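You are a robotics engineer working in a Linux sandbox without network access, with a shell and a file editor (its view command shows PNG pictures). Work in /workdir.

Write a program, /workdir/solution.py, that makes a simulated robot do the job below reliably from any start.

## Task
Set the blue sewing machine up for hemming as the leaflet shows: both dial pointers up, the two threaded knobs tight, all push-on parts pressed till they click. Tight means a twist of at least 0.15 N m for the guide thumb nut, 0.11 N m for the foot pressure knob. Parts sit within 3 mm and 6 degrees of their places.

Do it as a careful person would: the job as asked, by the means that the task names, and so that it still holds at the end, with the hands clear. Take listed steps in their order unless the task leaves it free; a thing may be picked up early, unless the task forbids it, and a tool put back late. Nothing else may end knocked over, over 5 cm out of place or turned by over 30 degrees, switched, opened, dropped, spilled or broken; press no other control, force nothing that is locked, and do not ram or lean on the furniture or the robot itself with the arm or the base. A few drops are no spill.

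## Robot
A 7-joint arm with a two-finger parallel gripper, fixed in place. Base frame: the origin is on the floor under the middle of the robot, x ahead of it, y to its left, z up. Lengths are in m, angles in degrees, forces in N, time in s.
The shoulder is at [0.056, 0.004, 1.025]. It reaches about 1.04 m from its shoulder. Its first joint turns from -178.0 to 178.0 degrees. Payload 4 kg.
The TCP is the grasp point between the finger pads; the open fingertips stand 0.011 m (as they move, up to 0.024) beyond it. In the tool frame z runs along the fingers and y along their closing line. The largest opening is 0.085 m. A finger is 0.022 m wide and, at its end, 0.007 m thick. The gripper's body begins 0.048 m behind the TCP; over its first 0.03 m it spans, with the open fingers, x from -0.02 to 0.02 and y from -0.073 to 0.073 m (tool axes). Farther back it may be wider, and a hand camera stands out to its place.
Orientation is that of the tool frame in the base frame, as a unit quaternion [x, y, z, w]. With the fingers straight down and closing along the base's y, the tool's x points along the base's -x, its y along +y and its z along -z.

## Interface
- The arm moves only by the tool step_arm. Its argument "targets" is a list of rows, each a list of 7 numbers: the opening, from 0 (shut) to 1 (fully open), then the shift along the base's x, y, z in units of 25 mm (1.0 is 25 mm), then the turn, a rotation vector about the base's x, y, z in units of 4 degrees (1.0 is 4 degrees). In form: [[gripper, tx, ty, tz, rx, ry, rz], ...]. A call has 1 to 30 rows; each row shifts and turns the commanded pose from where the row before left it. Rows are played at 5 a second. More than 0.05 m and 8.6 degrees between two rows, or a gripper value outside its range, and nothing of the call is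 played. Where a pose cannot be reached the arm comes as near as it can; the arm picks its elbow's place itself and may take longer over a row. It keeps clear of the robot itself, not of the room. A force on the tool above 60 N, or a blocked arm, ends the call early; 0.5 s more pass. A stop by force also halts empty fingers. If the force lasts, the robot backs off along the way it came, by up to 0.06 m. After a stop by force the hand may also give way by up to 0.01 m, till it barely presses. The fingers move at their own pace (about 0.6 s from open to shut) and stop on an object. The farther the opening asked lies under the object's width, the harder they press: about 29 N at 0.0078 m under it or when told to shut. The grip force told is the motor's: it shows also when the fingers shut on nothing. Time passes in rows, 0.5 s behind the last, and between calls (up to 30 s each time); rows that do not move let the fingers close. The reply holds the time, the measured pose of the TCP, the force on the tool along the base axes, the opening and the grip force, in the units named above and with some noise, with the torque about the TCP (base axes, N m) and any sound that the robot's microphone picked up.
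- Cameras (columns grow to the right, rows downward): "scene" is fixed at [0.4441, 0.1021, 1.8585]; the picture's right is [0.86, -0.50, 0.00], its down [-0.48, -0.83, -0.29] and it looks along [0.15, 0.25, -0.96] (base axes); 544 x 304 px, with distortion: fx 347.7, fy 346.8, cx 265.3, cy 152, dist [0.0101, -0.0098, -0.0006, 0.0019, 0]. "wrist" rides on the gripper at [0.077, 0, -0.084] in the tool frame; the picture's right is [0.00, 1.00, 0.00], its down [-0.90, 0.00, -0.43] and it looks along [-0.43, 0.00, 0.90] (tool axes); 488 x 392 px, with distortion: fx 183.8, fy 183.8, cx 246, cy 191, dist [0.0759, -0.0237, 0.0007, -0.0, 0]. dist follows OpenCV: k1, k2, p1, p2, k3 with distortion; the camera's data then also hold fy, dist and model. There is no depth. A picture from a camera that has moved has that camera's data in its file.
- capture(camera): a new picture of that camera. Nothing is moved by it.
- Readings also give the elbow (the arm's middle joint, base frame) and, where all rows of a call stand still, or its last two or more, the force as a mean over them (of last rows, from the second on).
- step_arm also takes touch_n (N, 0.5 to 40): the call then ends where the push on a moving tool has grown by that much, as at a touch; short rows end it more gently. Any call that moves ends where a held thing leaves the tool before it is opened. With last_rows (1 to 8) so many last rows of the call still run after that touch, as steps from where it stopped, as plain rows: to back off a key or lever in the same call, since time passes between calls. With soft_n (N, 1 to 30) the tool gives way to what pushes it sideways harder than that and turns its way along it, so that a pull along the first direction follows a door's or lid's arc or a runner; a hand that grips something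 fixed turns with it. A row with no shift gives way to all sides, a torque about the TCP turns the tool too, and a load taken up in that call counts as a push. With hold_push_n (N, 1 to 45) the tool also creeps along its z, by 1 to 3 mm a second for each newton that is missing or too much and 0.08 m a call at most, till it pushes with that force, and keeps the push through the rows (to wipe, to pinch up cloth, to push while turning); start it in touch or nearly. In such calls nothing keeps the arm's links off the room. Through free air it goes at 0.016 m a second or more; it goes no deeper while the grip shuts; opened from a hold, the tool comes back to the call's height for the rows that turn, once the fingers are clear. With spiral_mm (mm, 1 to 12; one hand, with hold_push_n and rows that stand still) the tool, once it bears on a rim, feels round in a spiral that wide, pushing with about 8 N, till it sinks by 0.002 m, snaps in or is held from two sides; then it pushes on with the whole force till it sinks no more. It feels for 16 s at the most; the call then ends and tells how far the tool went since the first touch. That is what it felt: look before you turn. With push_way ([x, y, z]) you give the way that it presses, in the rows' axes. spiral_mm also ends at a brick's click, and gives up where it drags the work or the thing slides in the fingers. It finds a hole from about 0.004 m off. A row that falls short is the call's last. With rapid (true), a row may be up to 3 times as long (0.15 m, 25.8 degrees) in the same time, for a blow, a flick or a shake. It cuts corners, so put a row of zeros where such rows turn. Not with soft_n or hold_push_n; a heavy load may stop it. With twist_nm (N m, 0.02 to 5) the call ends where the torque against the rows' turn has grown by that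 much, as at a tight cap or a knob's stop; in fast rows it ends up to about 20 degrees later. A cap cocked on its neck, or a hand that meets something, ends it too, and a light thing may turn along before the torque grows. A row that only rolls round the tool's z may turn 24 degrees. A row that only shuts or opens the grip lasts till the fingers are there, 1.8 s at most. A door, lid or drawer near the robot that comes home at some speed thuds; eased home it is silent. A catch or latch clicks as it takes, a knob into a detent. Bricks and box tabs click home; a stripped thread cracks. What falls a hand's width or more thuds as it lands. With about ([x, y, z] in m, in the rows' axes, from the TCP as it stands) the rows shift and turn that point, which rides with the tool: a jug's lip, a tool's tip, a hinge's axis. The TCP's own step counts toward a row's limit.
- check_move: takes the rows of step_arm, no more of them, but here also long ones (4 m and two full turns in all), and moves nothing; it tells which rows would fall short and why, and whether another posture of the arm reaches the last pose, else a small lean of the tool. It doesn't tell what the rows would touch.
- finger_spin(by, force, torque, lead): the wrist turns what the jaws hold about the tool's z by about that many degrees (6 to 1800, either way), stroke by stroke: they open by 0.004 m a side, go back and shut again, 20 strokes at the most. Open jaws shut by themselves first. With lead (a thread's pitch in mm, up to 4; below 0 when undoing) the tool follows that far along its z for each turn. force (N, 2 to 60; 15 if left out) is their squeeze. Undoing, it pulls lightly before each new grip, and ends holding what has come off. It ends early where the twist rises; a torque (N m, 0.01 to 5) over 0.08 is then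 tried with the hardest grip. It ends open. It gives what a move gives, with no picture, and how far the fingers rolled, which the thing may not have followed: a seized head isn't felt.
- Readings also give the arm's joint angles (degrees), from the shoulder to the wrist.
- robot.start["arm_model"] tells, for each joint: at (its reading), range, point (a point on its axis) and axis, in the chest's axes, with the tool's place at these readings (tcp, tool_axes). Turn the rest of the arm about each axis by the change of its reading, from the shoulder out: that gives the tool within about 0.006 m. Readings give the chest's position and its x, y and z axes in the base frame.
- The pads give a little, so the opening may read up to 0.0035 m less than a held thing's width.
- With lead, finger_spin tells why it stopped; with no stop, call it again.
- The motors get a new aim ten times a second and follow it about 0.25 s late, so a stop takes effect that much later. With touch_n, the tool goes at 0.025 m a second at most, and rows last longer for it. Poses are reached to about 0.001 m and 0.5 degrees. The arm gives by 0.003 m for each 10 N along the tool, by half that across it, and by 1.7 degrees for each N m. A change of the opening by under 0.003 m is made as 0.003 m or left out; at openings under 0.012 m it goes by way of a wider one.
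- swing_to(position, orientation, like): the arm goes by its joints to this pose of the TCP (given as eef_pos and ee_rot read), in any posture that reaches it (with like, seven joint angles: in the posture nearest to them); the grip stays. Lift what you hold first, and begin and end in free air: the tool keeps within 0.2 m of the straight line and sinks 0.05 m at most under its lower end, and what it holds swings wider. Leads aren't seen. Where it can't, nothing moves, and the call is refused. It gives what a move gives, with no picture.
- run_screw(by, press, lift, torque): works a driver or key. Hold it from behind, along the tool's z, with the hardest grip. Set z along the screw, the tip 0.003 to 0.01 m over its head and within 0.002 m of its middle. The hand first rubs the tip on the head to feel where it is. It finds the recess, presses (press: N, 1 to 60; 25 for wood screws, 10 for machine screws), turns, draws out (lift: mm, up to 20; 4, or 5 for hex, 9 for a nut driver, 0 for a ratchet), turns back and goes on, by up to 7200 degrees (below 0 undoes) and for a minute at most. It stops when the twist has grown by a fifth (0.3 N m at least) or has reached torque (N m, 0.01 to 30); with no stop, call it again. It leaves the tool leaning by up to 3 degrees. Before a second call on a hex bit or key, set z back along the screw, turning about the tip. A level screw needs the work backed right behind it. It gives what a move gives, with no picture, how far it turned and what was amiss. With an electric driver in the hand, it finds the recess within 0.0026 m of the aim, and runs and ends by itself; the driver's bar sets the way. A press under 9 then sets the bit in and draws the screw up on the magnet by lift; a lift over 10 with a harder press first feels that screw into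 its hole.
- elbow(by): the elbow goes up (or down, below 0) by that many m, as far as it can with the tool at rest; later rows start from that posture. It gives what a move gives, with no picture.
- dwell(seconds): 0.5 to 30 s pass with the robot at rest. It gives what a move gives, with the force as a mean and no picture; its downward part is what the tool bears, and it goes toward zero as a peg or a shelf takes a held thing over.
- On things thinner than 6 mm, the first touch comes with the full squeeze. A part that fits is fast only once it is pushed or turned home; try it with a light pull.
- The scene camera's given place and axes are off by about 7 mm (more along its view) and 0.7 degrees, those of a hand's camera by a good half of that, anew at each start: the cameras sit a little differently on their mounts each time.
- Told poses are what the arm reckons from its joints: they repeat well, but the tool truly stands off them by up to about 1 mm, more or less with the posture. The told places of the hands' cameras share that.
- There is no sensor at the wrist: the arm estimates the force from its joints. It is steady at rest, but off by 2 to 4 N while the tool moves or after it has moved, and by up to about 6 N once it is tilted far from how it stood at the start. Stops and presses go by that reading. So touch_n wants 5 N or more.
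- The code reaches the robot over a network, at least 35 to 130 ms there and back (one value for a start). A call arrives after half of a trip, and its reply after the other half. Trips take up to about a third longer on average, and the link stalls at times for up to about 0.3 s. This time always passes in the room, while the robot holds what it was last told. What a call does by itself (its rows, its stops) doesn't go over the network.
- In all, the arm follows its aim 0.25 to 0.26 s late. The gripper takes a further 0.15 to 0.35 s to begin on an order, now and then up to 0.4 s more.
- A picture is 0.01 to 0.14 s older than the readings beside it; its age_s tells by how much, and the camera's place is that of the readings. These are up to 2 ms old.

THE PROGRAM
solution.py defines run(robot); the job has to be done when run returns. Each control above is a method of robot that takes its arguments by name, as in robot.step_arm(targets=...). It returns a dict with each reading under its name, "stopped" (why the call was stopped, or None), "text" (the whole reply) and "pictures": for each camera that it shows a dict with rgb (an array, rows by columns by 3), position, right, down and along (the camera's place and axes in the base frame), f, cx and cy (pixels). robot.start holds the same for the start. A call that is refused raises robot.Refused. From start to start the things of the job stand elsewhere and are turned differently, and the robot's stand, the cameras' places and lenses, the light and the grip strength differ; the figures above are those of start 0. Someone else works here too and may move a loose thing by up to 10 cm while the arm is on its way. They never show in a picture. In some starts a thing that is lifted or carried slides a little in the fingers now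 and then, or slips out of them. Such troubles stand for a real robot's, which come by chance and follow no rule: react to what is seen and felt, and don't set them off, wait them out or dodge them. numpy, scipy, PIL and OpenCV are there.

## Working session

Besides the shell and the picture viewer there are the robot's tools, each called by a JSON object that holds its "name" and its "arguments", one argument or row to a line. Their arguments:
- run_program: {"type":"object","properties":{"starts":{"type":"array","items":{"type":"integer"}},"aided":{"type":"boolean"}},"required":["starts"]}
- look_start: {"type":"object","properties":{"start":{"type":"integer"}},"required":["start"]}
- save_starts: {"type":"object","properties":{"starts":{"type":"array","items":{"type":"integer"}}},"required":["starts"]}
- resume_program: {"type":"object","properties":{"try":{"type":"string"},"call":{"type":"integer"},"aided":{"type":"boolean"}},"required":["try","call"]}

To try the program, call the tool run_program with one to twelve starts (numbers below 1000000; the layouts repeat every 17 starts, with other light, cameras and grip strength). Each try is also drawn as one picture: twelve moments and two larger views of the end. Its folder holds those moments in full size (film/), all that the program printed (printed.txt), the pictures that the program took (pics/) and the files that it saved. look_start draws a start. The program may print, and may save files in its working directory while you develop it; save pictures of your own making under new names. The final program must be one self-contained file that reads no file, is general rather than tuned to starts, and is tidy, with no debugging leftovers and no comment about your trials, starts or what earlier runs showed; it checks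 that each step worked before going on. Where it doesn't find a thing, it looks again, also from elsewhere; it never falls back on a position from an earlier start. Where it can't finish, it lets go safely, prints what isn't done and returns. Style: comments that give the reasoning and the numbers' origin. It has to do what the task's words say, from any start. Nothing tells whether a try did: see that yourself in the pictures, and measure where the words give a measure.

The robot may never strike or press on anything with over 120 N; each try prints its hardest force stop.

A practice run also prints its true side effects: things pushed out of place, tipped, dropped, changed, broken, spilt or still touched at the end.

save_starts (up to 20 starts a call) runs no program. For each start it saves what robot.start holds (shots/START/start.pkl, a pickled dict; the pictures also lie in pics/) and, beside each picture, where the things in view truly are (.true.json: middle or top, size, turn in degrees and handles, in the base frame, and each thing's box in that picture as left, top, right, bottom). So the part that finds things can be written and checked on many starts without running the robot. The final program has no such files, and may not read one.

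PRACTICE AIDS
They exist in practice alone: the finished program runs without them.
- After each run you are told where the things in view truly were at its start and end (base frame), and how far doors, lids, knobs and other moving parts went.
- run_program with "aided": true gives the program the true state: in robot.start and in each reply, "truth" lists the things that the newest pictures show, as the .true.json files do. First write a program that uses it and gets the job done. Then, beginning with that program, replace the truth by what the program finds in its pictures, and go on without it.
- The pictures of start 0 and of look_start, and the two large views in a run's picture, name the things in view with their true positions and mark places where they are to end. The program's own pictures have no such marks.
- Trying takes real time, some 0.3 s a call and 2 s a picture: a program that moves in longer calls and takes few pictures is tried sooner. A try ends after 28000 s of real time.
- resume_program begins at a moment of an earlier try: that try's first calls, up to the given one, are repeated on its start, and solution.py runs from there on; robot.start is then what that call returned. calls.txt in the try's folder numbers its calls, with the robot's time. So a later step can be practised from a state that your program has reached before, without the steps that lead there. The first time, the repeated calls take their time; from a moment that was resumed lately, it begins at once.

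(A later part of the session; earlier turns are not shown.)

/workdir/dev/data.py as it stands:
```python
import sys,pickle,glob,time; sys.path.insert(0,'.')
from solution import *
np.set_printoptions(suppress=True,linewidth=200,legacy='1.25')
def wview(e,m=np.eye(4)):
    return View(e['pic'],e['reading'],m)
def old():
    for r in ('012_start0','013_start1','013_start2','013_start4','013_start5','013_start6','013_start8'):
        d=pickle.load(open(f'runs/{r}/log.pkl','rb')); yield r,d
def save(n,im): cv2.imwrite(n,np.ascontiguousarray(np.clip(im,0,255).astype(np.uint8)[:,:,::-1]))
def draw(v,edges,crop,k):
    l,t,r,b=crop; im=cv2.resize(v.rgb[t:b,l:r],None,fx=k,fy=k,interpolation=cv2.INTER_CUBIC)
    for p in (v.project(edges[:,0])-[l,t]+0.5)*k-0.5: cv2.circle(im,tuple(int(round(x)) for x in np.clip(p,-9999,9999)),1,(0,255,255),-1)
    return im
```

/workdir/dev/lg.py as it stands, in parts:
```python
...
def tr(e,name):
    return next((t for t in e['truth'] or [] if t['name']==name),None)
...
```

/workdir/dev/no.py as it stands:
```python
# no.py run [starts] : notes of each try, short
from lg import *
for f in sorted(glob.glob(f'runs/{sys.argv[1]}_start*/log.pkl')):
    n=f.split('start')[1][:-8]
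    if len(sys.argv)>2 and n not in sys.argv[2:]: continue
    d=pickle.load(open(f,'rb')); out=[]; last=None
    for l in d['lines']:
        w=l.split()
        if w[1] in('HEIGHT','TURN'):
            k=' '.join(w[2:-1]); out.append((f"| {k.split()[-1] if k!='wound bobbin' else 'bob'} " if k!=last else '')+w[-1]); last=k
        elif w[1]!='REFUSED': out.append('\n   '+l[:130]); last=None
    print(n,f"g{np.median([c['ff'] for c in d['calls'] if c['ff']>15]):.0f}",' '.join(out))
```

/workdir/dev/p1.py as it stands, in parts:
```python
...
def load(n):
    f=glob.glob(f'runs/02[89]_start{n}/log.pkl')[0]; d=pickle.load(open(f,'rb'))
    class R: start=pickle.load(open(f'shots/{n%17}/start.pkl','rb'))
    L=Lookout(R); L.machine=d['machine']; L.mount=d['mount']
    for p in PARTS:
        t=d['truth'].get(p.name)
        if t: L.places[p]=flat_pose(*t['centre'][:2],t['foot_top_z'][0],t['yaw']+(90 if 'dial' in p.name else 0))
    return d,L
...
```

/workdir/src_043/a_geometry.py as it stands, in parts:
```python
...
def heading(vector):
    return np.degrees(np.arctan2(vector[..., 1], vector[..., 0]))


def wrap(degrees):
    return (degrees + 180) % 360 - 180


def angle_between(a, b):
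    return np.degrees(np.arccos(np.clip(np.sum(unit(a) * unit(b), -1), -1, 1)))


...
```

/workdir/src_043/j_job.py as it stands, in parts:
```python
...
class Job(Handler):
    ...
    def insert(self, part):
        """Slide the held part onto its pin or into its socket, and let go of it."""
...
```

```bash
cd /workdir; cat src/b_model.py src/e_parts.py
```

```text
# -------------------------------------------------------------- the machine
# Its frame: on the table under the middle of the black patch on top,
# x towards the handwheel, y towards the leaflet.

BED, TOP = 0.055, 0.205
FRONT, RIGHT = -0.0432, 0.108  # the faces of the column
WELL, WELL_RIM = (-0.1425, -0.0785), 0.051
STUD = (-0.0705, -0.081)  # for the hem guide and its nut
KNOB_STUD = (-0.1425, -0.0027)
COVER_HOLES = (-0.092, -0.045, 0.023, 0.088)
DIAL_X, UPPER_SHAFT, LOWER_SHAFT = 0.0755, 0.1655, 0.098

MACHINE = [
    box((-0.189, 0.113), (-0.123, 0.044), (0, WELL_RIM)),  # the bed, and its rim round the recess
    box((-0.189, -0.166), (-0.123, 0.044), (0, BED)),
    box((-0.119, 0.113), (-0.123, 0.044), (0, BED)),
    box((-0.166, -0.119), (-0.123, -0.1063), (0, BED)),
    box((-0.166, -0.119), (-0.0507, 0.044), (0, BED)),
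    box((-0.21, 0.134), (-0.05, -0.025), (0, 0.008)),  # the lugs that bolt it down
    box((-0.169, -0.113), (FRONT, 0.034), (0.085, TOP)),  # head
    box((-0.153, -0.132), (-0.034, 0.005), (BED, 0.085)),  # presser foot
    box((-0.113, 0.042), (-0.034, 0.034), (0.135, TOP)),  # arm
    box((0.042, RIGHT), (FRONT, 0.037), (BED, TOP)),  # column
]
FITTINGS = [
    box((-0.021, -0.003), (0.034, 0.048), (0.166, 0.274)),  # thread hook
    box((RIGHT, 0.131), (-0.009, 0.001), (UPPER_SHAFT - 0.005, UPPER_SHAFT + 0.005)),
    cylinder(0.004, (BED, 0.071), *STUD),
    cylinder(0.004, (TOP, 0.216), *KNOB_STUD),
    *(cylinder(0.006, (TOP, top), x) for x, top in zip(COVER_HOLES, (0.217, 0.225, 0.217, 0.231))),
    *(box((DIAL_X - 0.004, DIAL_X + 0.004), (-0.058, FRONT), (z - 0.004, z + 0.004))
      for z in (UPPER_SHAFT, LOWER_SHAFT)),
]
# The leaflet, its stand and the wall, with 5 mm of play in where they stand.
FURNITURE = [
    box((-0.339, 0.135), (0.214, 0.5), (0.152, 0.171)),
    box((-0.326, -0.3), (0.22, 0.5), (0, 0.155)),
    box((0.096, 0.122), (0.22, 0.5), (0, 0.155)),
    box((-0.32, 0.114), (0, 0.335), (-0.03, 0.008)).placed(shift([0, 0.251, 0.17]) @ turn(X, 54.0)),
    box((-1.0, 1.0), (0.45, 0.8), (0, 1.2)),
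]


# ---------------------------------------------------------------- the parts
# A part's frame stands under its middle as it lies there, z up.

@dataclass
class Look:
    """What a part looks like."""
    edges: np.ndarray  # its outline
    top: float  # height of the face by which it is sought
    face: np.ndarray  # points of that face
    colour: tuple  # usual value and spread of each of the `shades` there
    hole: float = 0.0  # log of the brightness in its middle against that of the face
    turns: int = 0  # after how many degrees its outline repeats; 0 if it is round
    depth: float = 0.007  # how far under `top` its edges count in a search
    bulky: bool = False  # its outline is a silhouette, which changes with the point of view


# Redness, yellowness and lightness against the table, as medians over many pictures.
BLACK = ((-0.05, -0.05, -0.8), (0.12, 0.08, 0.55))
CREAM = ((-0.03, 0.02, 0.4), (0.08, 0.05, 0.45))
IVORY = ((-0.03, 0.12, 0.4), (0.08, 0.04, 0.45))
STEEL = ((-0.08, -0.04, 0.3), (0.08, 0.035, 0.55))
BRASS = ((0.15, 0.58, 0.1), (0.1, 0.17, 0.6))
AMBER = ((0.2, 0.9, 0.0), (0.12, 0.35, 0.5))
RED = ((0.9, -0.62, -0.4), (0.22, 0.2, 0.4))
BLUE = ((-0.29, -0.32, -0.75), (0.12, 0.12, 0.45))


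def round_look(radius, top, colour, bore=0.0, hole=0.0, more=(), contrast=ANY, foot=False):
    """A round part with a flat top, perhaps with a bore. Where top and side are of one
    shade, the edge of its `foot` shows better than the near edge of its top."""
    rings = ([ring(radius, z, contrast=contrast) for z in (top, 0)[:1 + foot]]
             + [ring(bore, top)] * bool(bore) + list(more))
    return Look(np.vstack(rings), top, ring((radius + bore) / 2, top)[:, 0], colour, hole)


def dial_look(colour):
    pointer = polygon([(0.0035, -0.005), (0.02, 0), (0.0035, 0.005)], 0.018, DARKER, 0.0015)
    return replace(round_look(0.021, 0.018, colour, more=[pointer]), turns=360)


def flat_look(x, y, top, colour, more, turns, step=0.004):
    """A part with a rectangular top."""
    face = rectangle(np.add(x, (0.004, -0.004)), np.add(y, (0.004, -0.004)), top)[:, 0]
    return Look(np.vstack([rectangle(x, y, top, step=step), *more]), top, face, colour, np.nan, turns)


ALL_ROUND = tuple(range(-180, 180, 15))
LEANS = (0, -12, 12, -24, 24, -36, 36, -48)


@dataclass(frozen=True)
class Hold:
    """Where the fingers take a part."""
    width: float  # between the pads
    low: float  # height of the lowest fingertip
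    sides: tuple = ALL_ROUND  # azimuths from which the hand may come
    x: float = 0.0
    play: float = 0.006  # how far the pads may be set off along their width
    on_corner: bool = False  # a leaning hand has its lowest corner right on the axis

    def grasps(self, lean, aside):
        """The tool pose for each side. The more the hand leans, the nearer the pads'
        lowest corner comes to the part's axis, so that they keep a long contact."""
        pose, side = pointing_down(0.0, lean), np.sign(lean)
        offset = FINGER_HALF * np.cos(np.radians(lean)) * max(0, 1 - abs(lean) / 50) * (not self.on_corner)
        corner = apply(pose, [side * FINGER_HALF, 0, fingertip(self.width)])
        pose = shift([side * offset + aside, 0, self.low] - corner) @ pose
        return shift(self.x * X) @ turn(Z, np.array(self.sides, float)) @ pose


@dataclass(eq=False)
class Part:
    name: str
    shape: list  # solids
    look: Look
    seat: np.ndarray = None  # where it belongs, in the machine's frame
    entry: float = 0.0  # how far before its seat it meets its pin or socket
    holds: tuple = ()  # the first serves to fit it, the others only to move it
    leans: tuple = LEANS  # of the hand, for fitting it
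    rests: float = 0.0  # height of its foot over the table, where it lies
    drop: float = 0.0  # it is let go this much early: over a narrow well, or on top of its thread
    clicks: bool = False
    twist: float = 0.0  # N m, if it is screwed on
    feel: tuple = None  # x and z of the spot where a fingertip can feel that it is seated
    falls: tuple = (90, 180)  # tilts about its y at which it rests, and looks other than upright
    waist: tuple = None  # x, z and width of the place where it is taken when it has fallen
    shiny: tuple = ()  # the solids that glint when it lies; their rims are lost in reflections
    inner: np.ndarray = field(default_factory=lambda: np.eye(4))  # see `fallen`

    @property
    def keyed(self):
        return self.look.turns > 0

    @cached_property
    def points(self):
        return cloud(self.shape)

    @property
    def middle(self):
        return (self.points.min(0) + self.points.max(0)) / 2

    @property
    def height(self):
        return self.points[:, 2].max()

    @property
    def radius(self):
        return np.linalg.norm(self.points[:, :2], axis=1).max()

    def at(self, pose):
        return [solid.placed(pose) for solid in self.shape]

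    def outline(self, eye):
        """Its edges as seen from a point of its frame."""
        return silhouette(self.shape, eye) if self.look.bulky else self.look.edges


def disc(name, radius, height, look, seat, entry, low, **more):
    usual = dict(holds=(Hold(2 * radius, low),), feel=(0, height), waist=(0, height / 2, 2 * radius))
    return Part(name, look=look, seat=seat, entry=entry,
                **{"shape": [cylinder(radius, (0, height))], **usual, **more})


def reel(radius, core, height, flange):
    return [cylinder(radius, (0, flange)), cylinder(core, (flange, height - flange)),
            cylinder(radius, (height - flange, height))]


def on_top(hole, height):
    return shift([COVER_HOLES[hole], 0.0003, TOP + height])


def on_front(height):
    """A dial's seat: its face to the front and its pointer, the part's x, up."""
    return shift([DIAL_X, FRONT - 0.002, height]) @ turn(X, 90.0) @ turn(Z, 90.0)


CASE = disc("bobbin case", 0.016, 0.0145, round_look(0.016, 0.0145, BLACK, 0.0113, np.nan, foot=True),
            shift([*WELL, 0.036]), 0.015, 0.008, drop=0.0115, feel=(0.0135, 0.0145))
BOBBIN = disc("wound bobbin", 0.0102, 0.012, round_look(0.0102, 0.012, IVORY, 0.0029, -0.6),
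              shift([*WELL, 0.0375]), 0.0135, 0.005, drop=0.0095, falls=(90,))
LID = Part("bobbin cover",
           [box((-0.023, 0.023), (-0.027, 0.027), (0, 0.004)),
            box((-0.002, 0.002), (-0.012, 0.012), (0.004, 0.012))],
           flat_look((-0.023, 0.023), (-0.027, 0.027), 0.004, STEEL, [], 180, 0.003),
           shift([*WELL, WELL_RIM]), 0.004, (Hold(0.004, 0.0055, (-90, 90), play=0),), rests=0.012,
           clicks=True, feel=(0, 0.012), falls=(159, 180), waist=(0, 0.002, 0.054))
GUIDE = Part("hem guide",
             [box((-0.036, 0.039), (-0.011, 0.011), (0, 0.003)),
              box((-0.039, -0.036), (-0.028, 0.028), (0, 0.016))],
             flat_look((-0.036, 0.039), (-0.011, 0.011), 0.003, STEEL,
                       [ring(0.0035, 0.003, 0.0023), ring(0.003, 0.003, 0.0293),
                        rectangle((-0.039, -0.036), (-0.028, 0.028), 0.016)], 360, 0.003),
             shift([STUD[0] - 0.0015, STUD[1], BED]), 0.016,
             (Hold(0.003, 0.005, (-90, 90), -0.0375, 0.012), Hold(0.056, 0.002, (0, 180), -0.0375, 0)),
             feel=(0.041, 0.003), falls=(190,), waist=(-0.0375, 0.008, 0.056))
NUT = disc("guide thumb nut", 0.0115, 0.011, round_look(0.0113, 0.011, BRASS, 0.0033, -0.6, foot=True),
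           shift([*STUD, BED + 0.003]), 0.013, 0.003, leans=(24, 30, -24, -36), drop=0.006, twist=0.15,
           feel=(-0.007, 0.011), falls=(90,))
LENGTH_DIAL = disc("length dial", 0.0215, 0.018, dial_look(RED), on_front(LOWER_SHAFT), 0.011, 0.004,
                   leans=(-24, -36, -48, -60), clicks=True)
STITCH_DIAL = replace(LENGTH_DIAL, name="stitch dial", look=dial_look(CREAM), seat=on_front(UPPER_SHAFT))
HANDWHEEL = disc("small handwheel", 0.0275, 0.022, round_look(0.027, 0.022, CREAM, 0.0115, -0.1),
                 shift([RIGHT + 0.0068, KNOB_STUD[1], UPPER_SHAFT]) @ turn(Y, 90.0), 0.0155, 0.004,
                 leans=(-36, -48, -56, -64), clicks=True)
COVER = Part("top cover", [box((-0.109, 0.109), (-0.028, 0.028), (0, 0.012))],
             flat_look((-0.109, 0.109), (-0.028, 0.028), 0.012, CREAM,
                       [ring(r, 0.012, x + 0.001, contrast=DARKER)
                        for x, r in zip(COVER_HOLES, (0.0065, 0.0055) * 2)], 360, 0.006),
             shift([-0.0014, 0.0003, TOP]), 0.026,
             tuple(Hold(0.056, 0.003, (0, 180), x, 0) for x in (0.028, 0, -0.028)),
             feel=(-0.068, 0.012), falls=())
KNOB = disc("foot pressure knob", 0.0125, 0.018,
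            round_look(0.012, 0.018, BLACK, contrast=DARKER, foot=True),
            shift([*KNOB_STUD, TOP]), 0.011, 0.006, drop=0.006, twist=0.11)
POST = Part("thread guide post",
            [cylinder(0.003, (0, 0.0103)), cylinder(0.008, (0.0103, 0.014)), cylinder(0.004, (0.014, 0.027)),
             cylinder(0.007, (0.027, 0.0335)), cylinder(0.0075, (0.0335, 0.0373))],
            round_look(0.0075, 0.037, STEEL, more=[ring(0.008, 0.014)]),
            on_top(0, 0.002), 0.01, (Hold(0.015, 0.022),), rests=0.008, clicks=True,
            feel=(0, 0.037), falls=(90,), waist=(0, 0.032, 0.015), shiny=(0, 1, 2, 4))
TENSION = disc("tension wheel", 0.0115, 0.014, round_look(0.0113, 0.014, AMBER, foot=True),
               on_top(1, 0.013), 0.007, 0.004, clicks=True)
BARE_BOBBIN = disc("bare steel bobbin", 0.01, 0.012, round_look(0.0101, 0.012, STEEL, 0.0029, -0.6),
                   on_top(3, 0.013), 0.013, 0.002, shape=reel(0.01, 0.005, 0.012, 0.0015),
                   feel=None, falls=(90,), shiny=(0, 1, 2))
SPOOL_PIN = Part("spool pin",
                 [cylinder(0.003, (0, 0.0103)), cylinder(0.009, (0.0103, 0.014)),
                  cylinder(0.0033, (0.014, 0.075)), cylinder(0.002, (0.075, 0.087))],
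                 replace(round_look(0.009, 0.014, CREAM, contrast=LESS_YELLOW), hole=np.nan),
                 on_top(2, 0.002), 0.01, (Hold(0.0065, 0.016, play=0),), rests=0.008, clicks=True,
                 feel=(0, 0.087), falls=(95.5,), waist=(0, 0.03, 0.0065))
FELT = disc("spool felt", 0.016, 0.005, round_look(0.016, 0.005, RED, 0.0038, np.nan, foot=True),
            on_top(2, 0.015), 0.074, 0.0, holds=(Hold(0.032, 0.0003, play=0, on_corner=True),),
            rests=0.012, feel=None, falls=())
SPOOL = Part("hemming thread spool", reel(0.016, 0.0145, 0.056, 0.003),
             round_look(0.016, 0.056, IVORY, 0.0036, -0.6),
             on_top(2, 0.02), 0.069, (Hold(0.032, 0.03), Hold(0.032, 0.042)),
             falls=(90,), waist=(0, 0.028, 0.0305))
CAP = Part("spool cap", [cylinder(0.0167, (0, 0.004)), cylinder(0.0075, (0.004, 0.014))],
           replace(round_look(0.0165, 0.004, BLUE, more=[ring(0.0023, 0.014, contrast=DARKER)]), hole=np.nan),
           on_top(2, 0.076), 0.011, (Hold(0.015, 0.005),), clicks=True,
           feel=(0, 0.014), falls=(132.6, 180), waist=(0, 0.002, 0.0334))

# In the order of the leaflet.
PARTS = (CASE, BOBBIN, LID, GUIDE, NUT, LENGTH_DIAL, STITCH_DIAL, HANDWHEEL, COVER, KNOB,
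         POST, TENSION, BARE_BOBBIN, SPOOL_PIN, FELT, SPOOL, CAP)
DIALS = (LENGTH_DIAL, STITCH_DIAL)
PEGGED = (POST, SPOOL_PIN)  # these two stand only in their holes in the rack
# The rack: a base, a deck with those two holes on its x axis, and pads for the bobbin cover and the felt.
RACK = Part("rack", [box((-0.06, 0.06), (-0.1, 0.02), (0, 0.004)), box((-0.06, 0.06), (-0.02, 0.02), (0, 0.018)),
                     box((-0.0425, -0.0175), (-0.0855, -0.046), (0, 0.012)),
                     box((0.0265, 0.0455), (-0.0755, -0.056), (0, 0.012))], None)


def fallen(part, tilt):
    """A part that has tipped over about its y, described as a part of its own. Its frame
    stands level under the waist, and `inner` is the pose of the true part in it."""
    x, z, width = part.waist
    inner = turn(Y, float(tilt)) @ shift([-x, 0, -z])
    rise = -cloud(part.at(inner))[:, 2].min()
    inner = shift(rise * Z) @ inner
    shape = part.at(inner)
    if tilt == 180 and part is not LID:  # all but the case show their socket underneath
        socket = (0.0033, -0.6) if part is not CASE else (0.0, 0.0)
        look = round_look(width / 2 - 0.0003, part.height, part.look.colour, *socket,
                          foot=part in (CASE, KNOB, TENSION))
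    else:
        edges = np.vstack([glint(shape[k]) for k in part.shiny] or [silhouette(shape, 0.3 * Z)])
        edges = edges[edges[:, 2, 2] > -0.3]  # the lower halves of its rims are hidden
        # Points well inside it show its colour from wherever it is seen.
        core = cloud([Solid(solid.frame, solid.half / 2, solid.rounding / 2) for solid in shape], 0.005)
        look = Look(edges, edges[:, 0, 2].max(), core, part.look.colour, np.nan, 360, 1.0, not part.shiny)
    holds = [Hold(width, max(0.0015, rise - 0.01), (0, 180) if look.turns else ALL_ROUND, play=0)]
    if tilt == 90:  # it can also be moved by its ends
        holds.append(Hold(part.height, holds[0].low, (-90, 90), part.height / 2 - z, 0))
    return replace(part, shape=shape, look=look, holds=tuple(holds), inner=inner, rests=0.0)


STANCES = {part: [part] + [fallen(part, tilt) for tilt in part.falls] for part in PARTS}
```

```bash
cd /workdir; export OMP_NUM_THREADS=1 OPENBLAS_NUM_THREADS=1; cat dev/ya.py dev/lg.py dev/st.py; python3 dev/lg.py 043 78 spool . 1715 1740 | cut -c1-230; python3 dev/lg.py 043 91 post . 1555 1580| cut -c1-230
```

```text
# ya.py runs : how far past its yaw as placed each knob ended (clockwise), by grip
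import sys; sys.path.insert(0,'dev')
from lg import *
for name in ('guide thumb nut','foot pressure knob'):
  R=[]
  for f in sorted(sum((glob.glob(f'runs/{r}_start*/log.pkl') for r in sys.argv[1:]),[])):
    d=pickle.load(open(f,'rb'))
    W=[c for c in d['calls'] if c['part']==name and c['stack']=='s/screw/wind']
    if not W: continue
    I=[c for c in d['calls'] if c['part']==name and c['stack']=='s/insert' and c['t']<W[0]['t']][-3]
    P=[c for c in d['calls'] if c['part']==name and c['stack']=='s/pick' and c['t']<I['t']][-2]
    y0=[tr(e,name) for e in d['log'] if e['reading']['time_s']<P['t'] and tr(e,name)][-1]['yaw']
    y1=[tr(e,name) for e in d['log'] if e['reading']['time_s']>W[-1]['t'] and tr(e,name)]
    if not y1: continue
    placed=y0+heading(I['tool'][:3,1])-heading(P['tool'][:3,1])
    R.append((np.median([c['ff'] for c in W if c['ff']>15]),wrap(placed-y1[-1]['yaw']),wrap(y1[-1]['yaw']-heading(d['machine'][:3,0])),int(f.split('start')[1][:-8])))
  print(name); print(np.array(sorted(R)).round().astype(int).T)
# lg.py run start part [stack-regex] : calls of one part, in the machine frame
from data import *
import re
byname={p.name:p for p in PARTS+(RACK,)}
def L(run,n): return pickle.load(open(glob.glob(f'runs/{run}_start{n}/log.pkl')[0],'rb'))
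def tr(e,name):
    return next((t for t in e['truth'] or [] if t['name']==name),None)
def short(t):
    t=re.sub(r'; the commanded pose.*','',t); return t.replace('the force on the tool changed by as much as was asked','touch').replace('stopped in row','stop')[:110]
if __name__=='__main__':
    d=L(*sys.argv[1:3]); Mi=inverse(d['machine']); name=[k for k in byname if sys.argv[3] in k][0]; rx=sys.argv[4] if len(sys.argv)>4 else ''
    t0,t1=map(float,sys.argv[5:7]) if len(sys.argv)>5 else (0,1e9)
    ev=[(c['t'],0,c) for c in d['calls'] if c['part']==name]+[(e['reading']['time_s'],1,dict(e,i=i)) for i,e in enumerate(d['log']) if e['part']==name]
    for t,k,c in sorted(ev,key=lambda x:x[:2]):
        if not re.search(rx,c['tag'] if k else c['stack']) or not t0<=t<=t1: continue
        if k:
            T=tr(c,name); print(f"   pic{c['i']}",T and ((apply(Mi,T['centre'])*1e3).round(1),round(wrap(T['yaw']-heading(d['machine'][:3,0]))),T['tilt']))
        elif c['c']!='dwell':
            o=' '.join(f'{k[:5]}={v}' for k,v in c['opt'].items() if k not in('push_way','about'))
            print(f"{t:.0f} {c['stack'].split('/')[-1][:6]} {c['c'][:2]}{c['n']} {o}",(apply(Mi,c['tool'][:3,3])*1e3).round(1),'F',(np.array(c['F'])@Mi[:3,:3].T).round(0).astype(int),f"Tz{c['T'][2]:.2f} g{c['gap']*1e3:.1f}",short(c['text']))
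# st.py run : per knob, the strokes: lateral offset of the stroke end (mm) / gap loss, and force after the return
import sys; sys.path.insert(0,'dev')
from lg import *
for f in sorted(sum((glob.glob(f'runs/{r}_start*/log.pkl') for r in sys.argv[1:]),[])):
    d=pickle.load(open(f,'rb')); Mi=inverse(d['machine'])
    for name in ('guide thumb nut','foot pressure knob'):
        C=[c for c in d['calls'] if c['part']==name and c['stack']=='s/screw/wind']
        S=[i for i,c in enumerate(C) if c['n']>=4 and c['rows'][0][0]==0]
        if not S: continue
        ref=np.median([C[i]['tool'][:3,3] for i in S[:12]],0); g=np.median([C[i]['gap'] for i in S[:12]]); F=np.median([C[i+2]['F'] for i in S[:12]],0)
        o=[f"{np.linalg.norm((C[i]['tool'][:3,3]-ref)[:2])*1e3:.0f}"+(f"g{(g-C[i]['gap'])*1e3:.1f}" if g-C[i]['gap']>.0007 else '')+(f"F{np.linalg.norm(C[i+2]['F']-F):.0f}" if i+2<len(C) and np.linalg.norm(C[i+2]['F']-F)>6 else '') for i in S]
        H=[l.split()[-1] for l in d['lines'] if 'HEIGHT '+name in l]
        print(f[5:8],f[14:-8],name[-4:],f"g{np.median([c['ff'] for c in C if c['ff']>15]):.0f} l{angle_between(C[S[0]]['tool'][:3,2],-Z):.0f} n{len(S)}",' '.join(o[-11:]),'H',' '.join(H),'Tz',' '.join(f"{C[i]['T'][2]:.2f}" for i in S[-6:]))
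1558 travel st2  [-143.5   -2.   329.7] F [-1  1  1] Tz0.06 g0.0 
1560 travel sw0  [-304.8   44.2  111.2] F [1 0 2] Tz0.14 g0.0 
1560 travel st1  [-304.5   44.   110.8] F [0 0 2] Tz0.12 g0.0 
1561 travel st1  [-305.6   43.4  111.8] F [1 1 1] Tz0.00 g0.0 
1563 pick st1  [-305.7   43.5  111.9] F [0 1 1] Tz0.01 g24.8 
   pic43 (array([-307.8,   43.2,   26.4]), -18, 0)
1566 pick st3 touch=14.22065556157337 [-305.    43.4   68.2] F [1 0 2] Tz0.18 g24.8 
1567 pick st1 touch=16 [-304.9   43.5   68.4] F [0 0 2] Tz0.17 g24.8 
1568 pick st4 touch=8 [-305.2   44.2   57. ] F [-1  1  2] Tz0.12 g24.8 
1570 pick st1  [-305.1   44.    56.8] F [-1  1  1] Tz0.13 g16.0 
1572 pick st3 touch=20.097617696340304 [-304.9   43.7  111.5] F [0 0 1] Tz-0.14 g16.0 
1574 travel st2  [-305.    42.6  160.2] F [ 1 -1  0] Tz0.00 g16.0 
1576 travel sw0  [-239.6   44.4  177.1] F [ 1  3 -6] Tz0.16 g0.0 heard: thud stopped: the held thing left the tool
1578 travel st1  [-245.6   47.4  219.3] F [0 1 3] Tz0.16 g20.0 
1580 travel sw0  [-255.7   59.6  199.6] F [0 0 2] Tz0.08 g20.0 
```

```bash
cd /workdir; export OMP_NUM_THREADS=1 OPENBLAS_NUM_THREADS=1; python3 dev/no.py 043 75 76 77 79 80 81 85 87 88 90 | cut -c1-200; python3 dev/st.py 043 | cut -c1-200
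```

```text
75 g38 | case -0.3 | bob -0.2 | guide -0.6 | nut 5.9 -0.1 -0.3 | dial -1.7 | dial 0.7 | cover -0.3 | knob 6.0 0.0 0.0
76 g40 | case -0.1 | bob -0.3 | guide -0.3 | nut 5.9 -0.1 0.0 | dial -1.0 | dial 1.5 
   989 TROUBLE small handwheel it was not where it had been seen 
   1018 SIGHT small handwheel 4 [ 253 -117   11] t0 s0.80 | [251 -90  27] t90 s0.33 
   1018 ACCEPT small handwheel [ 253 -117   11] t0 s0.80 truth (array([ 253, -117,   11]), 0) | cover -0.2 | knob 6.1 0.1 -0.0
77 g43 | case 0.1 | bob -0.4 | guide -0.4 | nut 6.1 -0.1 -0.0 | dial 0.2 | dial -0.5 | cover -0.2 | knob 5.9 0.2 0.1
79 g37 
   193 TROUBLE bobbin case the fingers did not get hold of it 
   236 SIGHT bobbin case 4 [-113 -152    7] t0 s0.66 | [ -99 -131   15] t90 s0.20 
   236 ACCEPT bobbin case [-113 -152    7] t0 s0.66 truth (array([-113, -152,    7]), 0) | case 0.0 | bob -0.5 | guide -1.1 | nut 5.9 0.0 0.0 | dial 0.4 | dial 0.5 | cover -0.3 | knob 6.2 0.0 0.2
80 g36 | case -0.3 | bob -0.3 | guide -0.4 
   427 TROUBLE guide thumb nut it slipped out of the fingers 
   501 SIGHT guide thumb nut 4 [-234  -67    5] t0 s0.75 | [-307   11   15] t90 s0.31 
   501 ACCEPT guide thumb nut [-234  -67    5] t0 s0.75 truth (array([-234,  -66,    5]), 0) | nut 6.1 -0.0 0.1 | dial 1.1 | dial 0.2 
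   1041 TROUBLE small handwheel it slipped out of the fingers 
   1072 SIGHT small handwheel 4 [238   5  11] t0 s0.78 | [126  -3 165] t90 s0.01 
   1072 ACCEPT small handwheel [238   5  11] t0 s0.78 truth (array([239,   5,  11]), 0) | cover -0.1 | knob 6.2 -0.1 -0.1
81 g41 | case -0.3 | bob -0.5 | guide -0.3 | nut 5.8 -0.2 -0.2 | dial -2.2 | dial -4.1 | cover -0.5 | knob 5.9 -0.1 0.2
85 g35 | case 13.5 0.5 | bob 0.4 | guide 0.0 | nut 6.5 0.6 0.6 | dial -1.3 -0.8 | dial 2.3 | cover 0.3 | knob 6.8 0.6 0.7
87 g25 | case -0.3 | bob -0.3 | guide -0.0 | nut 6.0 -0.4 -0.2 | dial 4.7 | dial -0.0 
   1063 TROUBLE top cover it slipped out of the fingers 
   1105 SIGHT top cover 4 [  22 -238    6] t0 s0.92 | [  67 -236    6] t0 s0.60 
   1105 ACCEPT top cover [  22 -238    6] t0 s0.92 truth (array([  21, -238,    6]), 0) | cover -0.5 | knob 6.1 -0.1 -0.1
88 g43 | case 0.4 | bob 0.2 | guide 0.1 | nut 6.6 0.3 0.4 | dial -1.0 | dial 1.4 | cover 0.2 | knob 6.5 0.6 0.6 
   1724 TROUBLE hemming thread spool it slipped out of the fingers 
   1749 SIGHT hemming thread spool 4 [ 112 -167   15] t90 s0.64 | [ 105 -137   15] t90 s0.13 
   1779 SIGHT hemming thread spool 4 [ 112 -167   15] t90 s0.57 
   1779 ACCEPT hemming thread spool [ 112 -167   15] t90 s0.59 truth (array([ 113, -167,   17]), 90) 
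   1779 MOVE hemming thread spool
90 g38 | case 0.3 | bob 0.2 | guide 0.3 
   417 TROUBLE guide thumb nut the fingers met something above it | nut 6.4 0.3 0.3 | dial 5.6 | dial -2.5 | cover 0.1 | knob 6.6 0.7 0.6 
   1639 TROUBLE spool felt it slipped out of the fingers 
   1681 SIGHT spool felt 4 [-233    9    6] t0 s0.68 | [-95 -18 219] t0 s0.08 
   1681 ACCEPT spool felt [-233    9    6] t0 s0.68 truth (array([-232,    7,   13]), 30) 
   1698 TROUBLE spool felt it was not where it had been seen 
   1753 SIGHT spool felt 4 [-233    9    6] t0 s0.56 | [-95 -17 219] t0 s0.07 
   1777 SIGHT spool felt 4 [-233    8    6] t0 s0.56 
   1777 ACCEPT spool felt [-233    8    9] t23 s0.64 truth (array([-232,    7,   13]), 30) 
   1777 MOVE spool felt
043 75  nut g39 l36 n28 0 0 1 1 1 0 0 0 3 3 1 H 5.9 -0.1 -0.3 Tz 0.11 0.15 0.29 0.05 0.34 0.13
043 75 knob g39 l12 n29 0 1 0 1 0 1 0 1 0 1 0 H 6.0 0.0 0.0 Tz 0.12 0.37 0.43 0.25 0.23 0.30
043 76  nut g41 l36 n28 0 0 0 1 0 1 0 1 0 1 1 H 5.9 -0.1 0.0 Tz -0.27 -0.27 -0.07 -0.10 -0.34 -0.09
043 76 knob g41 l0 n29 0 0 1 0 0 0 0 0 0 0 0 H 6.1 0.1 -0.0 Tz 0.32 0.40 0.41 0.35 0.43 0.36
043 77  nut g44 l36 n29 0 0 0 0 0 0 1 1 1 1 0 H 6.1 -0.1 -0.0 Tz 0.15 0.20 0.36 0.37 0.25 0.39
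043 77 knob g44 l0 n28 1 0 0 0 0 0 0 0 1 0 1 H 5.9 0.2 0.1 Tz 0.15 0.27 0.39 0.32 0.33 0.19
043 78  nut g33 l36 n29 0 0 0 0 1 0 1 1 0 0 1 H 6.1 -0.0 -0.1 Tz 0.37 0.45 0.36 0.45 0.57 0.35
043 78 knob g33 l12 n30 0 0 0 0 1 0 0 1 1 1 0 H 6.3 0.1 -0.0 Tz 0.29 0.45 0.19 0.46 0.38 0.34
043 79  nut g38 l36 n28 1 1 0 1 1 1 0 1 1 1 2 H 5.9 0.0 0.0 Tz 0.21 0.19 0.34 0.39 0.68 0.35
043 79 knob g38 l0 n29 0 0 1 0 0 0 0 0 0 1 1 H 6.2 0.0 0.2 Tz 0.27 0.37 0.49 0.49 0.34 0.28
043 80  nut g36 l30 n29 1 1 0 0 1 0 1 1 1 1 1 H 6.1 -0.0 0.1 Tz -0.17 0.07 0.13 0.05 0.15 0.28
043 80 knob g36 l13 n29 0 0 0 0 0 1 1 0 0 0 0 H 6.2 -0.1 -0.1 Tz 0.53 0.48 0.40 0.53 0.46 0.62
043 81  nut g42 l36 n28 0 0 0 0 1 0 0 2 2 2 2 H 5.8 -0.2 -0.2 Tz 0.48 0.39 0.39 0.62 0.09 0.28
043 81 knob g42 l12 n28 0 1 0 1 1 0 0 0 1 1 1 H 5.9 -0.1 0.2 Tz 0.19 0.51 0.58 0.64 0.61 0.61
043 85  nut g36 l36 n31 0 1 0 0 0 0 1 1 0 0 1 H 6.5 0.6 0.6 Tz 0.17 0.16 0.13 0.11 -0.24 0.35
043 85 knob g36 l0 n32 0 1 0 0 1 0 0 0 0 1 0 H 6.8 0.6 0.7 Tz 0.10 0.11 0.46 0.17 0.22 0.41
043 87  nut g26 l36 n28 0 0 0 1 0 0 0 1 1 0 1 H 6.0 -0.4 -0.2 Tz -0.10 0.10 0.09 0.31 -0.21 0.13
043 87 knob g26 l12 n29 1 1 1 0 0 0 0 0 0 0 0 H 6.1 -0.1 -0.1 Tz 0.06 0.08 0.05 0.03 -0.09 -0.20
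043 88  nut g44 l36 n31 1 0 0 0 1 2 4 3 1 1 2 H 6.6 0.3 0.4 Tz 0.03 0.03 0.12 -0.16 0.06 0.19
043 88 knob g44 l0 n30 0 0 0 0 1 0 0 0 0 1 1 H 6.5 0.6 0.6 Tz 0.31 0.36 0.34 0.30 0.43 0.29
043 90  nut g38 l24 n33 0 0 0 0 1 2 0 1 0 1 1 H 6.4 0.3 0.3 Tz 0.35 0.37 0.23 0.32 0.35 0.23
043 90 knob g38 l12 n31 0 0 0 0 0 1 0 0 0 0 0 H 6.6 0.7 0.6 Tz 0.17 0.02 0.27 0.14 0.02 0.13
043 91  nut g30 l36 n29 0 0 0 0 1 0 0 0 1 1 0 H 6.1 0.2 0.0 Tz -0.02 0.01 -0.02 0.05 0.09 0.10
043 91 knob g30 l0 n29 1 0 1 0 0 0 1 1 1 0 0 H 6.2 0.1 0.4 Tz 0.14 0.23 0.24 0.24 0.16 0.22
```

```bash
cd /workdir; export OMP_NUM_THREADS=1 OPENBLAS_NUM_THREADS=1; python3 dev/lg.py 043 79 knob 'pick$|insert$|feel|check' | cut -c1-200; python3 dev/lg.py 043 79 knob 'wind$' | tail -32 | cut -c1-200; python3 dev/lg.py 043 91 knob 'pick$|insert$|feel|check' | cut -c1-200;  python3 dev/lg.py 043 76 knob 'pick$|insert$|feel|check' | cut -c1-200
```

```text
1131 pick st1  [  85.2 -159.6   84.7] F [-1  0  2] Tz0.36 g34.8 
   pic42 (array([  85.9, -159.2,    9.4]), 92, 0)
1134 pick st3 touch=15.32163735324878 [  84.9 -159.5   41.5] F [-1  0  0] Tz0.18 g34.8 
1135 pick st1 touch=16 [  86.  -159.1   42.9] F [0 0 0] Tz0.21 g34.8 
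1137 pick st4 touch=8 [  85.3 -159.9   29.6] F [-1  1  1] Tz0.24 g34.8 
1138 pick st1  [  85.3 -160.1   29.5] F [0 1 1] Tz0.24 g25.3 
1141 pick st3 touch=19.456021977856103 [  85.7 -159.8   85.5] F [0 0 1] Tz0.18 g25.3 
1167 insert st1 touch=14.720465053408525 [-142.8   -2.8  250.8] F [-1  0  2] Tz0.26 g24.9 
1167 insert st1 touch=16 [-142.5   -2.7  252.1] F [0 1 2] Tz0.24 g24.9 
1169 insert st4 touch=7 [-143.7   -3.1  240.3] F [1 0 2] Tz-0.02 g24.9 stop 4: touch
1170 insert st1  [-143.7   -3.1  240.3] F [1 0 2] Tz-0.03 g29.9 
1171 insert st2  [-144.    -3.3  270.6] F [-1  0  1] Tz0.29 g29.9 
1180 feel st1 touch=14.081665382639196 [-142.5   -3.1  267.1] F [ 0 -1  1] Tz0.34 g0.0 
1181 feel st1 touch=16 [-142.8   -1.9  268. ] F [-1  0  0] Tz0.32 g0.0 
1183 feel st7 touch=7 [-142.8   -3.1  253.5] F [-1  2  2] Tz0.19 g0.0 stop 7: touch
1438 feel st1 touch=13.948683298050513 [-142.3   -3.   268. ] F [-1  1  1] Tz0.11 g0.0 
1439 feel st1 touch=16 [-142.    -3.4  266.9] F [0 2 2] Tz0.10 g0.0 
1441 feel st7 touch=7 [-143.3   -2.   247.3] F [-1 -2  7] Tz0.16 g0.0 
1510 feel st1 touch=14.374772708486752 [-142.5   -3.1  267.1] F [-1  0  2] Tz-0.04 g0.0 
1511 feel st1 touch=16 [-142.5   -2.7  266.8] F [-1  0  0] Tz0.01 g0.0 
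1514 feel st7 touch=7 [-142.4   -2.4  247.5] F [ 0 -1  1] Tz0.20 g0.0 stop 7: touch
   pic43 (array([-143.3,   -2.4,  214.4]), 27, 0)
1394 wind st1  [-143.5   -3.2  235.8] F [ 0 -1  0] Tz0.23 g24.9 
1397 wind st12  [-143.3   -2.5  235.6] F [-2  0  2] Tz0.23 g24.9 
1398 wind st1  [-142.8   -2.6  235.5] F [-1  0  1] Tz0.26 g34.8 
1402 wind st14  [-142.8   -2.9  233.8] F [0 0 1] Tz0.34 g34.8 
1403 wind st1  [-143.6   -3.4  234.1] F [0 0 1] Tz0.38 g24.9 
1406 wind st12  [-143.3   -2.4  233.8] F [ 0  0 -7] Tz0.27 g24.9 
1409 wind st1  [-143.6   -2.4  232.5] F [-1  1  0] Tz0.11 g34.8 
1412 wind st14  [-142.9   -2.8  237.9] F [1 0 2] Tz0.15 g34.8 
1413 wind st1  [-143.1   -2.6  238. ] F [0 2 0] Tz0.16 g24.9 
1416 wind st12  [-143.4   -2.7  235.6] F [-1  1  3] Tz0.37 g25.3 
1417 wind st1  [-143.3   -2.6  234.4] F [0 0 2] Tz0.15 g34.8 
1418 wind st2  [-143.    -2.6  270.5] F [0 0 0] Tz0.06 g34.8 
1454 wind st1  [-142.7   -2.6  264.8] F [-1  1  1] Tz0.40 g34.8 
1455 wind st1 touch=14.590597372058687 [-142.9   -2.6  246.7] F [-1  0  1] Tz0.36 g34.8 
1456 wind st1 touch=16 [-142.8   -2.4  245.5] F [-1  0  2] Tz0.35 g34.8 
1457 wind st3 touch=8 [-141.8   -2.7  234.8] F [-1  0  1] Tz0.21 g34.8 
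1458 wind st1  [-142.3   -2.2  234.7] F [-2  1  2] Tz0.08 g25.3 
1461 wind st12  [-143.1   -2.7  234.6] F [ 0 -1  0] Tz0.49 g25.3 
1462 wind st1  [-143.1   -2.7  234.6] F [ 0 -1  0] Tz0.33 g34.8 
1466 wind st14  [-142.4   -2.4  234.4] F [ 0 -1  1] Tz0.43 g34.8 
1467 wind st1  [-142.7   -2.3  234.5] F [0 0 2] Tz0.37 g25.3 
1470 wind st12  [-143.1   -3.   234.2] F [0 0 1] Tz0.49 g25.3 
1471 wind st1  [-143.2   -3.1  234.2] F [0 0 1] Tz0.31 g34.8 
1474 wind st14  [-143.1   -2.7  234.1] F [-1 -1  2] Tz0.23 g34.8 
1475 wind st1  [-143.    -2.8  234.2] F [-1 -1  1] Tz0.19 g25.3 
1478 wind st12  [-143.    -3.2  234.5] F [-1  3  0] Tz0.34 g25.3 
1480 wind st1  [-143.1   -3.3  234.5] F [-1  0  1] Tz0.16 g34.8 
1483 wind st14  [-143.5   -2.5  234.7] F [-1  0  2] Tz0.21 g34.8 
1484 wind st1  [-143.3   -2.7  234.8] F [-1 -1  1] Tz0.15 g25.3 
1487 wind st12  [-142.8   -3.   234.8] F [-1  2  1] Tz0.28 g25.3 
1488 wind st1  [-143.1   -3.4  234.5] F [-2 -1  2] Tz0.22 g34.8 
1489 wind st2  [-143.2   -3.7  264.4] F [0 0 0] Tz0.26 g34.8 
1211 pick st1  [ 244.8 -193.5   87. ] F [-1  0  2] Tz0.25 g34.8 
   pic41 (array([ 243.9, -196.6,    9.4]), -100, 0)
1215 pick st3 touch=15.570992026436489 [ 245.  -193.4   43.9] F [0 1 1] Tz0.17 g34.8 
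1216 pick st3 touch=8 [ 244.9 -193.6   31.4] F [0 1 1] Tz0.27 g34.8 
1217 pick st1  [ 244.9 -193.6   31.5] F [0 1 1] Tz0.27 g25.2 
1220 pick st3 touch=19.606237840420903 [ 245.3 -193.8   87.4] F [0 0 0] Tz-0.16 g25.2 
1238 insert st1 touch=14.140175425099137 [-145.4   -3.3  254.1] F [-1  0  3] Tz0.21 g24.8 
1238 insert st1 touch=16 [-144.3   -3.4  253.3] F [-2  1  3] Tz-0.02 g24.8 
1240 insert st4 touch=7 [-145.3   -3.7  244.2] F [-1  1  3] Tz0.18 g24.8 stop 4: touch
1241 insert st1  [-144.3   -3.   244.2] F [-1  0  1] Tz0.12 g30.0 
1242 insert st2  [-144.6   -3.2  272.6] F [0 2 1] Tz-0.20 g30.0 
1250 feel st1 touch=14.486606874731851 [-142.9   -3.   267.1] F [-1  0  3] Tz0.26 g0.0 
1251 feel st1 touch=16 [-142.6   -2.6  267.8] F [-1 -1  2] Tz0.19 g0.0 
1253 feel st7 touch=7 [-142.1   -2.8  253.5] F [0 0 2] Tz0.27 g0.0 stop 7: touch
1494 feel st1 touch=14.004987562112088 [-142.4   -3.1  266.7] F [0 0 2] Tz0.09 g0.0 
1494 feel st1 touch=16 [-143.6   -1.7  267.1] F [0 0 2] Tz0.05 g0.0 
1496 feel st7 touch=7 [-141.8   -2.7  247.4] F [ 1 -2  8] Tz0.11 g0.0 
1548 feel st1 touch=15.256102834535696 [-142.1   -2.8  267. ] F [0 1 3] Tz0.19 g0.0 
1549 feel st1 touch=16 [-142.1   -2.8  267.2] F [-1  1  3] Tz0.20 g0.0 
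1551 feel st7 touch=7 [-142.5   -2.9  247.7] F [0 1 2] Tz0.03 g0.0 stop 7: touch
   pic42 (array([-142.8,   -3. ,  214.4]), 28, 0)
1142 pick st1  [ 169.7 -160.9   85. ] F [0 1 0] Tz-0.23 g34.8 
   pic43 (array([ 169.6, -161.4,    9.4]), 127, 0)
1145 pick st3 touch=13.948683298050513 [ 169.7 -161.5   41.7] F [0 1 0] Tz-0.05 g34.8 
1146 pick st1 touch=16 [ 169.9 -161.    42. ] F [ 2  0 -2] Tz-0.13 g34.8 
1147 pick st3 touch=8 [ 170.6 -161.1   30.1] F [-1  3 -2] Tz-0.08 g34.8 
1148 pick st1  [ 170.5 -161.    29.9] F [ 0  2 -2] Tz-0.08 g25.2 
1151 pick st3 touch=20.84604989415154 [ 170.6 -161.2   85.8] F [ 0  0 -4] Tz-0.17 g25.2 
1176 insert st1 touch=15.29128784747792 [-143.1   -3.5  251.8] F [ 0  2 -2] Tz-0.04 g25.2 
1177 insert st1 touch=16 [-142.7   -2.7  251.8] F [-1  2 -1] Tz-0.17 g25.2 
1179 insert st4 touch=7 [-143.6   -2.9  240.9] F [-1  2  1] Tz-0.10 g25.2 stop 4: touch
1180 insert st1  [-142.1   -2.6  240.9] F [0 1 0] Tz-0.22 g30.0 
1181 insert st2  [-142.    -2.2  271.4] F [ 0  1 -2] Tz-0.38 g30.0 
1187 feel st1 touch=16.865229618017537 [-142.3   -3.2  266.6] F [-1  2  0] Tz0.01 g0.0 
1187 feel st1 touch=16 [-143.    -2.4  267.2] F [-1  2 -1] Tz-0.08 g0.0 
1189 feel st7 touch=7 [-142.3   -2.8  253.4] F [0 3 2] Tz-0.03 g0.0 stop 7: touch
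1428 feel st1 touch=15.455605831561735 [-142.8   -2.4  267. ] F [ 0  3 -1] Tz0.02 g0.0 
1428 feel st1 touch=16 [-142.8   -2.4  267.5] F [ 0  3 -1] Tz0.02 g0.0 
1431 feel st7 touch=7 [-142.3   -3.1  247.4] F [-1  0  0] Tz0.01 g0.0 stop 7: touch
1483 feel st1 touch=15.083266665599966 [-143.    -2.8  267.3] F [-1  2 -1] Tz-0.21 g0.0 
1484 feel st1 touch=16 [-142.8   -2.   267.3] F [ 0  1 -2] Tz-0.17 g0.0 
1486 feel st7 touch=7 [-141.8   -2.9  247.3] F [1 1 0] Tz0.01 g0.0 stop 7: touch
   pic44 (array([-143.1,   -2.9,  214.4]), 38, 0)
```

```bash
cd /workdir; export OMP_NUM_THREADS=1 OPENBLAS_NUM_THREADS=1; cat > dev/ya2.py <<'E'
import sys; sys.path.insert(0,'dev')
from lg import *
name='foot pressure knob'
for f in sorted(sum((glob.glob(f'runs/{r}_start*/log.pkl') for r in sys.argv[1:]),[])):
    d=pickle.load(open(f,'rb'))
    W=[c for c in d['calls'] if c['part']==name and c['stack']=='s/screw/wind']
    if not W: continue
    I=[c for c in d['calls'] if c['part']==name and c['stack']=='s/insert' and c['t']<W[0]['t']][-3]
    P=[c for c in d['calls'] if c['part']==name and c['stack']=='s/pick' and c['t']<I['t']][-2]
    y0=[tr(e,name) for e in d['log'] if e['reading']['time_s']<P['t'] and tr(e,name)][-1]['yaw']
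    y1=[tr(e,name) for e in d['log'] if e['reading']['time_s']>W[-1]['t'] and tr(e,name)]
    placed=y0+heading(I['tool'][:3,1])-heading(P['tool'][:3,1])
    G=[c['gap']*1e3 for c in d['calls'] if c['part']==name and P['t']<=c['t']<=I['t']]
    print(f[5:8],f[14:-8],round(wrap(placed-y1[-1]['yaw'])),'rel',round(wrap(y0-heading(P['tool'][:3,1]))),'mod22.5',round(wrap(y0-heading(P['tool'][:3,1]))%22.5,1),'lean',round(angle_between(P['tool'][:3,2],-Z)),np.round(G,1),[round(y['yaw']) for y in y1][::6])
E
python3 dev/ya2.py 043 040 034
```

```text
034 34 -1 rel 169 mod22.5 11.4 lean 1 [24.8 24.8 24.8 24.8 24.8 24.8 24.8 24.8] [5, 5, 5]
034 35 0 rel -14 mod22.5 8.7 lean 0 [25.2 25.2 25.2 25.2 25.2 25.2 25.2 25.2 25.2] [106, 106, 106, 106, 106, 106, 106]
034 36 -38 rel 162 mod22.5 4.6 lean 0 [25.1 25.1 25.1 25.1 25.1 25.1 25.1 25.1 25.1 25.1] [-55, -55, -55]
034 37 140 rel -136 mod22.5 21.4 lean 0 [25.2 25.2 25.2 25.2 25.2 25.2 25.2 25.2 25.2] [-81, -81, -81]
034 38 1 rel 66 mod22.5 20.6 lean 12 [25.3 25.3 25.3 25.3 25.3 25.3 25.3 25.3] [65, 65, 65]
034 39 -1 rel 109 mod22.5 19.5 lean 0 [25.2 25.2 25.2 25.2 25.2 25.2 25.2 25.2 25.2 25.2 25.2 25.2] [65, 65, 65, 65]
034 40 -1 rel -85 mod22.5 4.8 lean 12 [25.2 25.2 25.2 25.2 25.2 25.2 25.2 25.2 25.2 25.2 25.2 25.2] [-69, -69, -69, -69, -69]
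034 41 1 rel -50 mod22.5 17.5 lean 0 [25.2 25.2 25.2 25.2 25.2 25.2 25.2 25.2 25.2 25.2] [25, 25, 25, 25]
034 42 -5 rel 37 mod22.5 14.2 lean 0 [24.9 24.9 24.9 24.9 24.9 24.9 24.9 24.9 24.9] [-33, -33, -33]
034 43 0 rel -99 mod22.5 13.3 lean 12 [25.2 25.2 25.2 25.2 25.2 25.2 25.2 25.2 24.9] [-84, -84, -84, -84, -84, -84, -84]
034 45 -4 rel -88 mod22.5 1.7 lean 0 [25.3 25.3 25.3 25.3 25.3 25.3 25.3 25.3] [-27, -27, -27]
040 63 0 rel -175 mod22.5 4.9 lean 0 [25.2 25.2 25.2 25.2 25.2 25.2 25.2 25.2 25.2] [155, 155, 155, 155]
040 64 1 rel -66 mod22.5 1.0 lean 0 [25.1 25.1 25.1 25.1 25.1 25.1 25.1 25.1 25.1 25.1] [-7, -7, -7]
040 65 -8 rel 90 mod22.5 22.3 lean 24 [25.1 25.1 25.1 25.1 25.1 25.1 25.1 25.1 25.1 25.1 25.1 25.1 25.1 25.1 25.1 25.1 25.1] [98, 98, 98]
040 66 -42 rel 22 mod22.5 22.4 lean 0 [25.2 25.2 25.2 25.2 25.2 25.2 25.2 25.2 25.2 25.2 25.2 25.2] [-130, -130, -130]
040 67 -4 rel -143 mod22.5 14.5 lean 12 [25.3 25.3 25.3 25.3 25.3 25.3 25.3 25.3 25.3 25.3 25.3 25.3 25.3 25.3 25.3 25.3] [-94, -94, -94]
040 68 -160 rel 169 mod22.5 11.5 lean 1 [25. 25. 25. 25. 25. 25. 25. 25. 25. 25. 25. 25. 25. 25. 25.] [179, 179, 179]
040 69 -8 rel -14 mod22.5 8.1 lean 0 [25.2 25.2 25.2 25.2 25.2 25.2 25.2 25.2 25.2 25.2] [-126, -126, -126]
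040 70 -2 rel 162 mod22.5 4.5 lean 0 [25.2 25.2 25.2 25.2 25.2 25.2 25.2 25.2] [134, 134, 134]
040 71 -2 rel -136 mod22.5 21.3 lean 0 [25.4 25.4 25.4 25.4 25.4 25.4 25.4 25.4 25.4 25.4 25.4 25.4 25.4 25.4 25.4 25.4 25.4] [76, 76, 76]
040 72 0 rel 66 mod22.5 21.0 lean 12 [25.2 25.2 25.2 25.2 25.2 25.2 25.2 25.2 25.2 25.2 25.2] [66, 66, 66]
040 73 83 rel 110 mod22.5 20.0 lean 1 [25.1 25.1 25.1 25.1 25.1 25.1 25.1 25.1 25.1 25.1] [12, 12, 12]
040 74 -4 rel -100 mod22.5 12.8 lean 12 [24.9 24.9 24.9 24.9 24.9 24.9 24.9 24.9 24.9 24.9 24.9 24.9] [-80, -80, -80]
043 75 0 rel -50 mod22.5 17.2 lean 0 [25.2 25.2 25.2 25.2 25.2 25.2 25.2 25.2 25.2 25.2 25.2 25.2 25.2] [25, 25, 25]
043 76 -1 rel -83 mod22.5 7.2 lean 0 [25.2 25.2 25.2 25.2 25.2 25.2 25.2 25.2 25.2 25.2 25.2 25.2 25.2 25.2 25.2 25.2] [-142, -142, -142]
043 77 0 rel -99 mod22.5 13.1 lean 12 [24.9 24.9 24.9 24.9 24.9 24.9 24.9 24.9 24.9 24.9] [-84, -84, -84]
043 78 0 rel 69 mod22.5 1.7 lean 12 [25.3 25.3 25.3 25.3 25.3 25.3 25.3 25.3 25.3 25.3 25.3 25.3] [85, 85, 85, 85, 85, 85, 85, 85, 85, 85, 85, 85, 85, 85, 85, 85, 85, 85, 85, 85, 85, 85, 85, 85, 85]
043 79 -10 rel -88 mod22.5 2.3 lean 0 [25.3 25.3 25.3 25.3 25.3 25.3 25.3 24.9 24.9 24.9 24.9 24.9 24.9 24.9 24.9 24.9] [-18, -18, -18]
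043 80 0 rel -175 mod22.5 5.0 lean 0 [25.2 25.2 25.2 25.2 25.2 25.2 25.2 25.2] [-160, -160, -160]
043 81 0 rel -66 mod22.5 1.4 lean 0 [25.3 25.3 25.3 25.3 25.3 25.3 25.3 25.3 25.3 25.3 25.3 25.3 25.3 25.3 25.3 25.3 25.3] [129, 129, 129]
043 85 0 rel 169 mod22.5 11.2 lean 0 [24.9 24.9 24.9 24.9 24.9 24.9 24.9 24.9 24.9 24.9 24.9 24.9 24.9 24.9] [19, 19, 19]
043 87 1 rel 162 mod22.5 4.3 lean 0 [25.2 25.2 25.2 25.2 25.2 25.2 25.2 25.2 25.2 25.2] [116, 116, 116]
043 88 0 rel -136 mod22.5 21.8 lean 0 [25.2 25.2 25.2 25.2 25.2 25.2 25.2 25.2 25.2 25.2 25.2 25.2 25.2 25.2 25.2 25.2 25.2] [59, 59, 59, 59, 59]
043 90 0 rel 110 mod22.5 20.1 lean 0 [25.2 25.2 25.2 25.2 25.2 25.2 25.2 25.2 25.2 25.2 25.2] [95, 95, 95, 95, 95]
043 91 -8 rel -85 mod22.5 4.8 lean 12 [25.2 25.2 25.2 25.2 25.2 25.2 25.2 25.2 25.2 24.8 24.8 24.8 24.8 24.8 24.8] [-62, -62, -62, -62, -62, -62, -62, -62, -62, -62, -62, -62, -62, -62, -62, -62, -62, -62, -62, -62, -62, -62, -62, -62, -62, -62, -62, -62, -62, -62, -62, -62, -62, -62]
```

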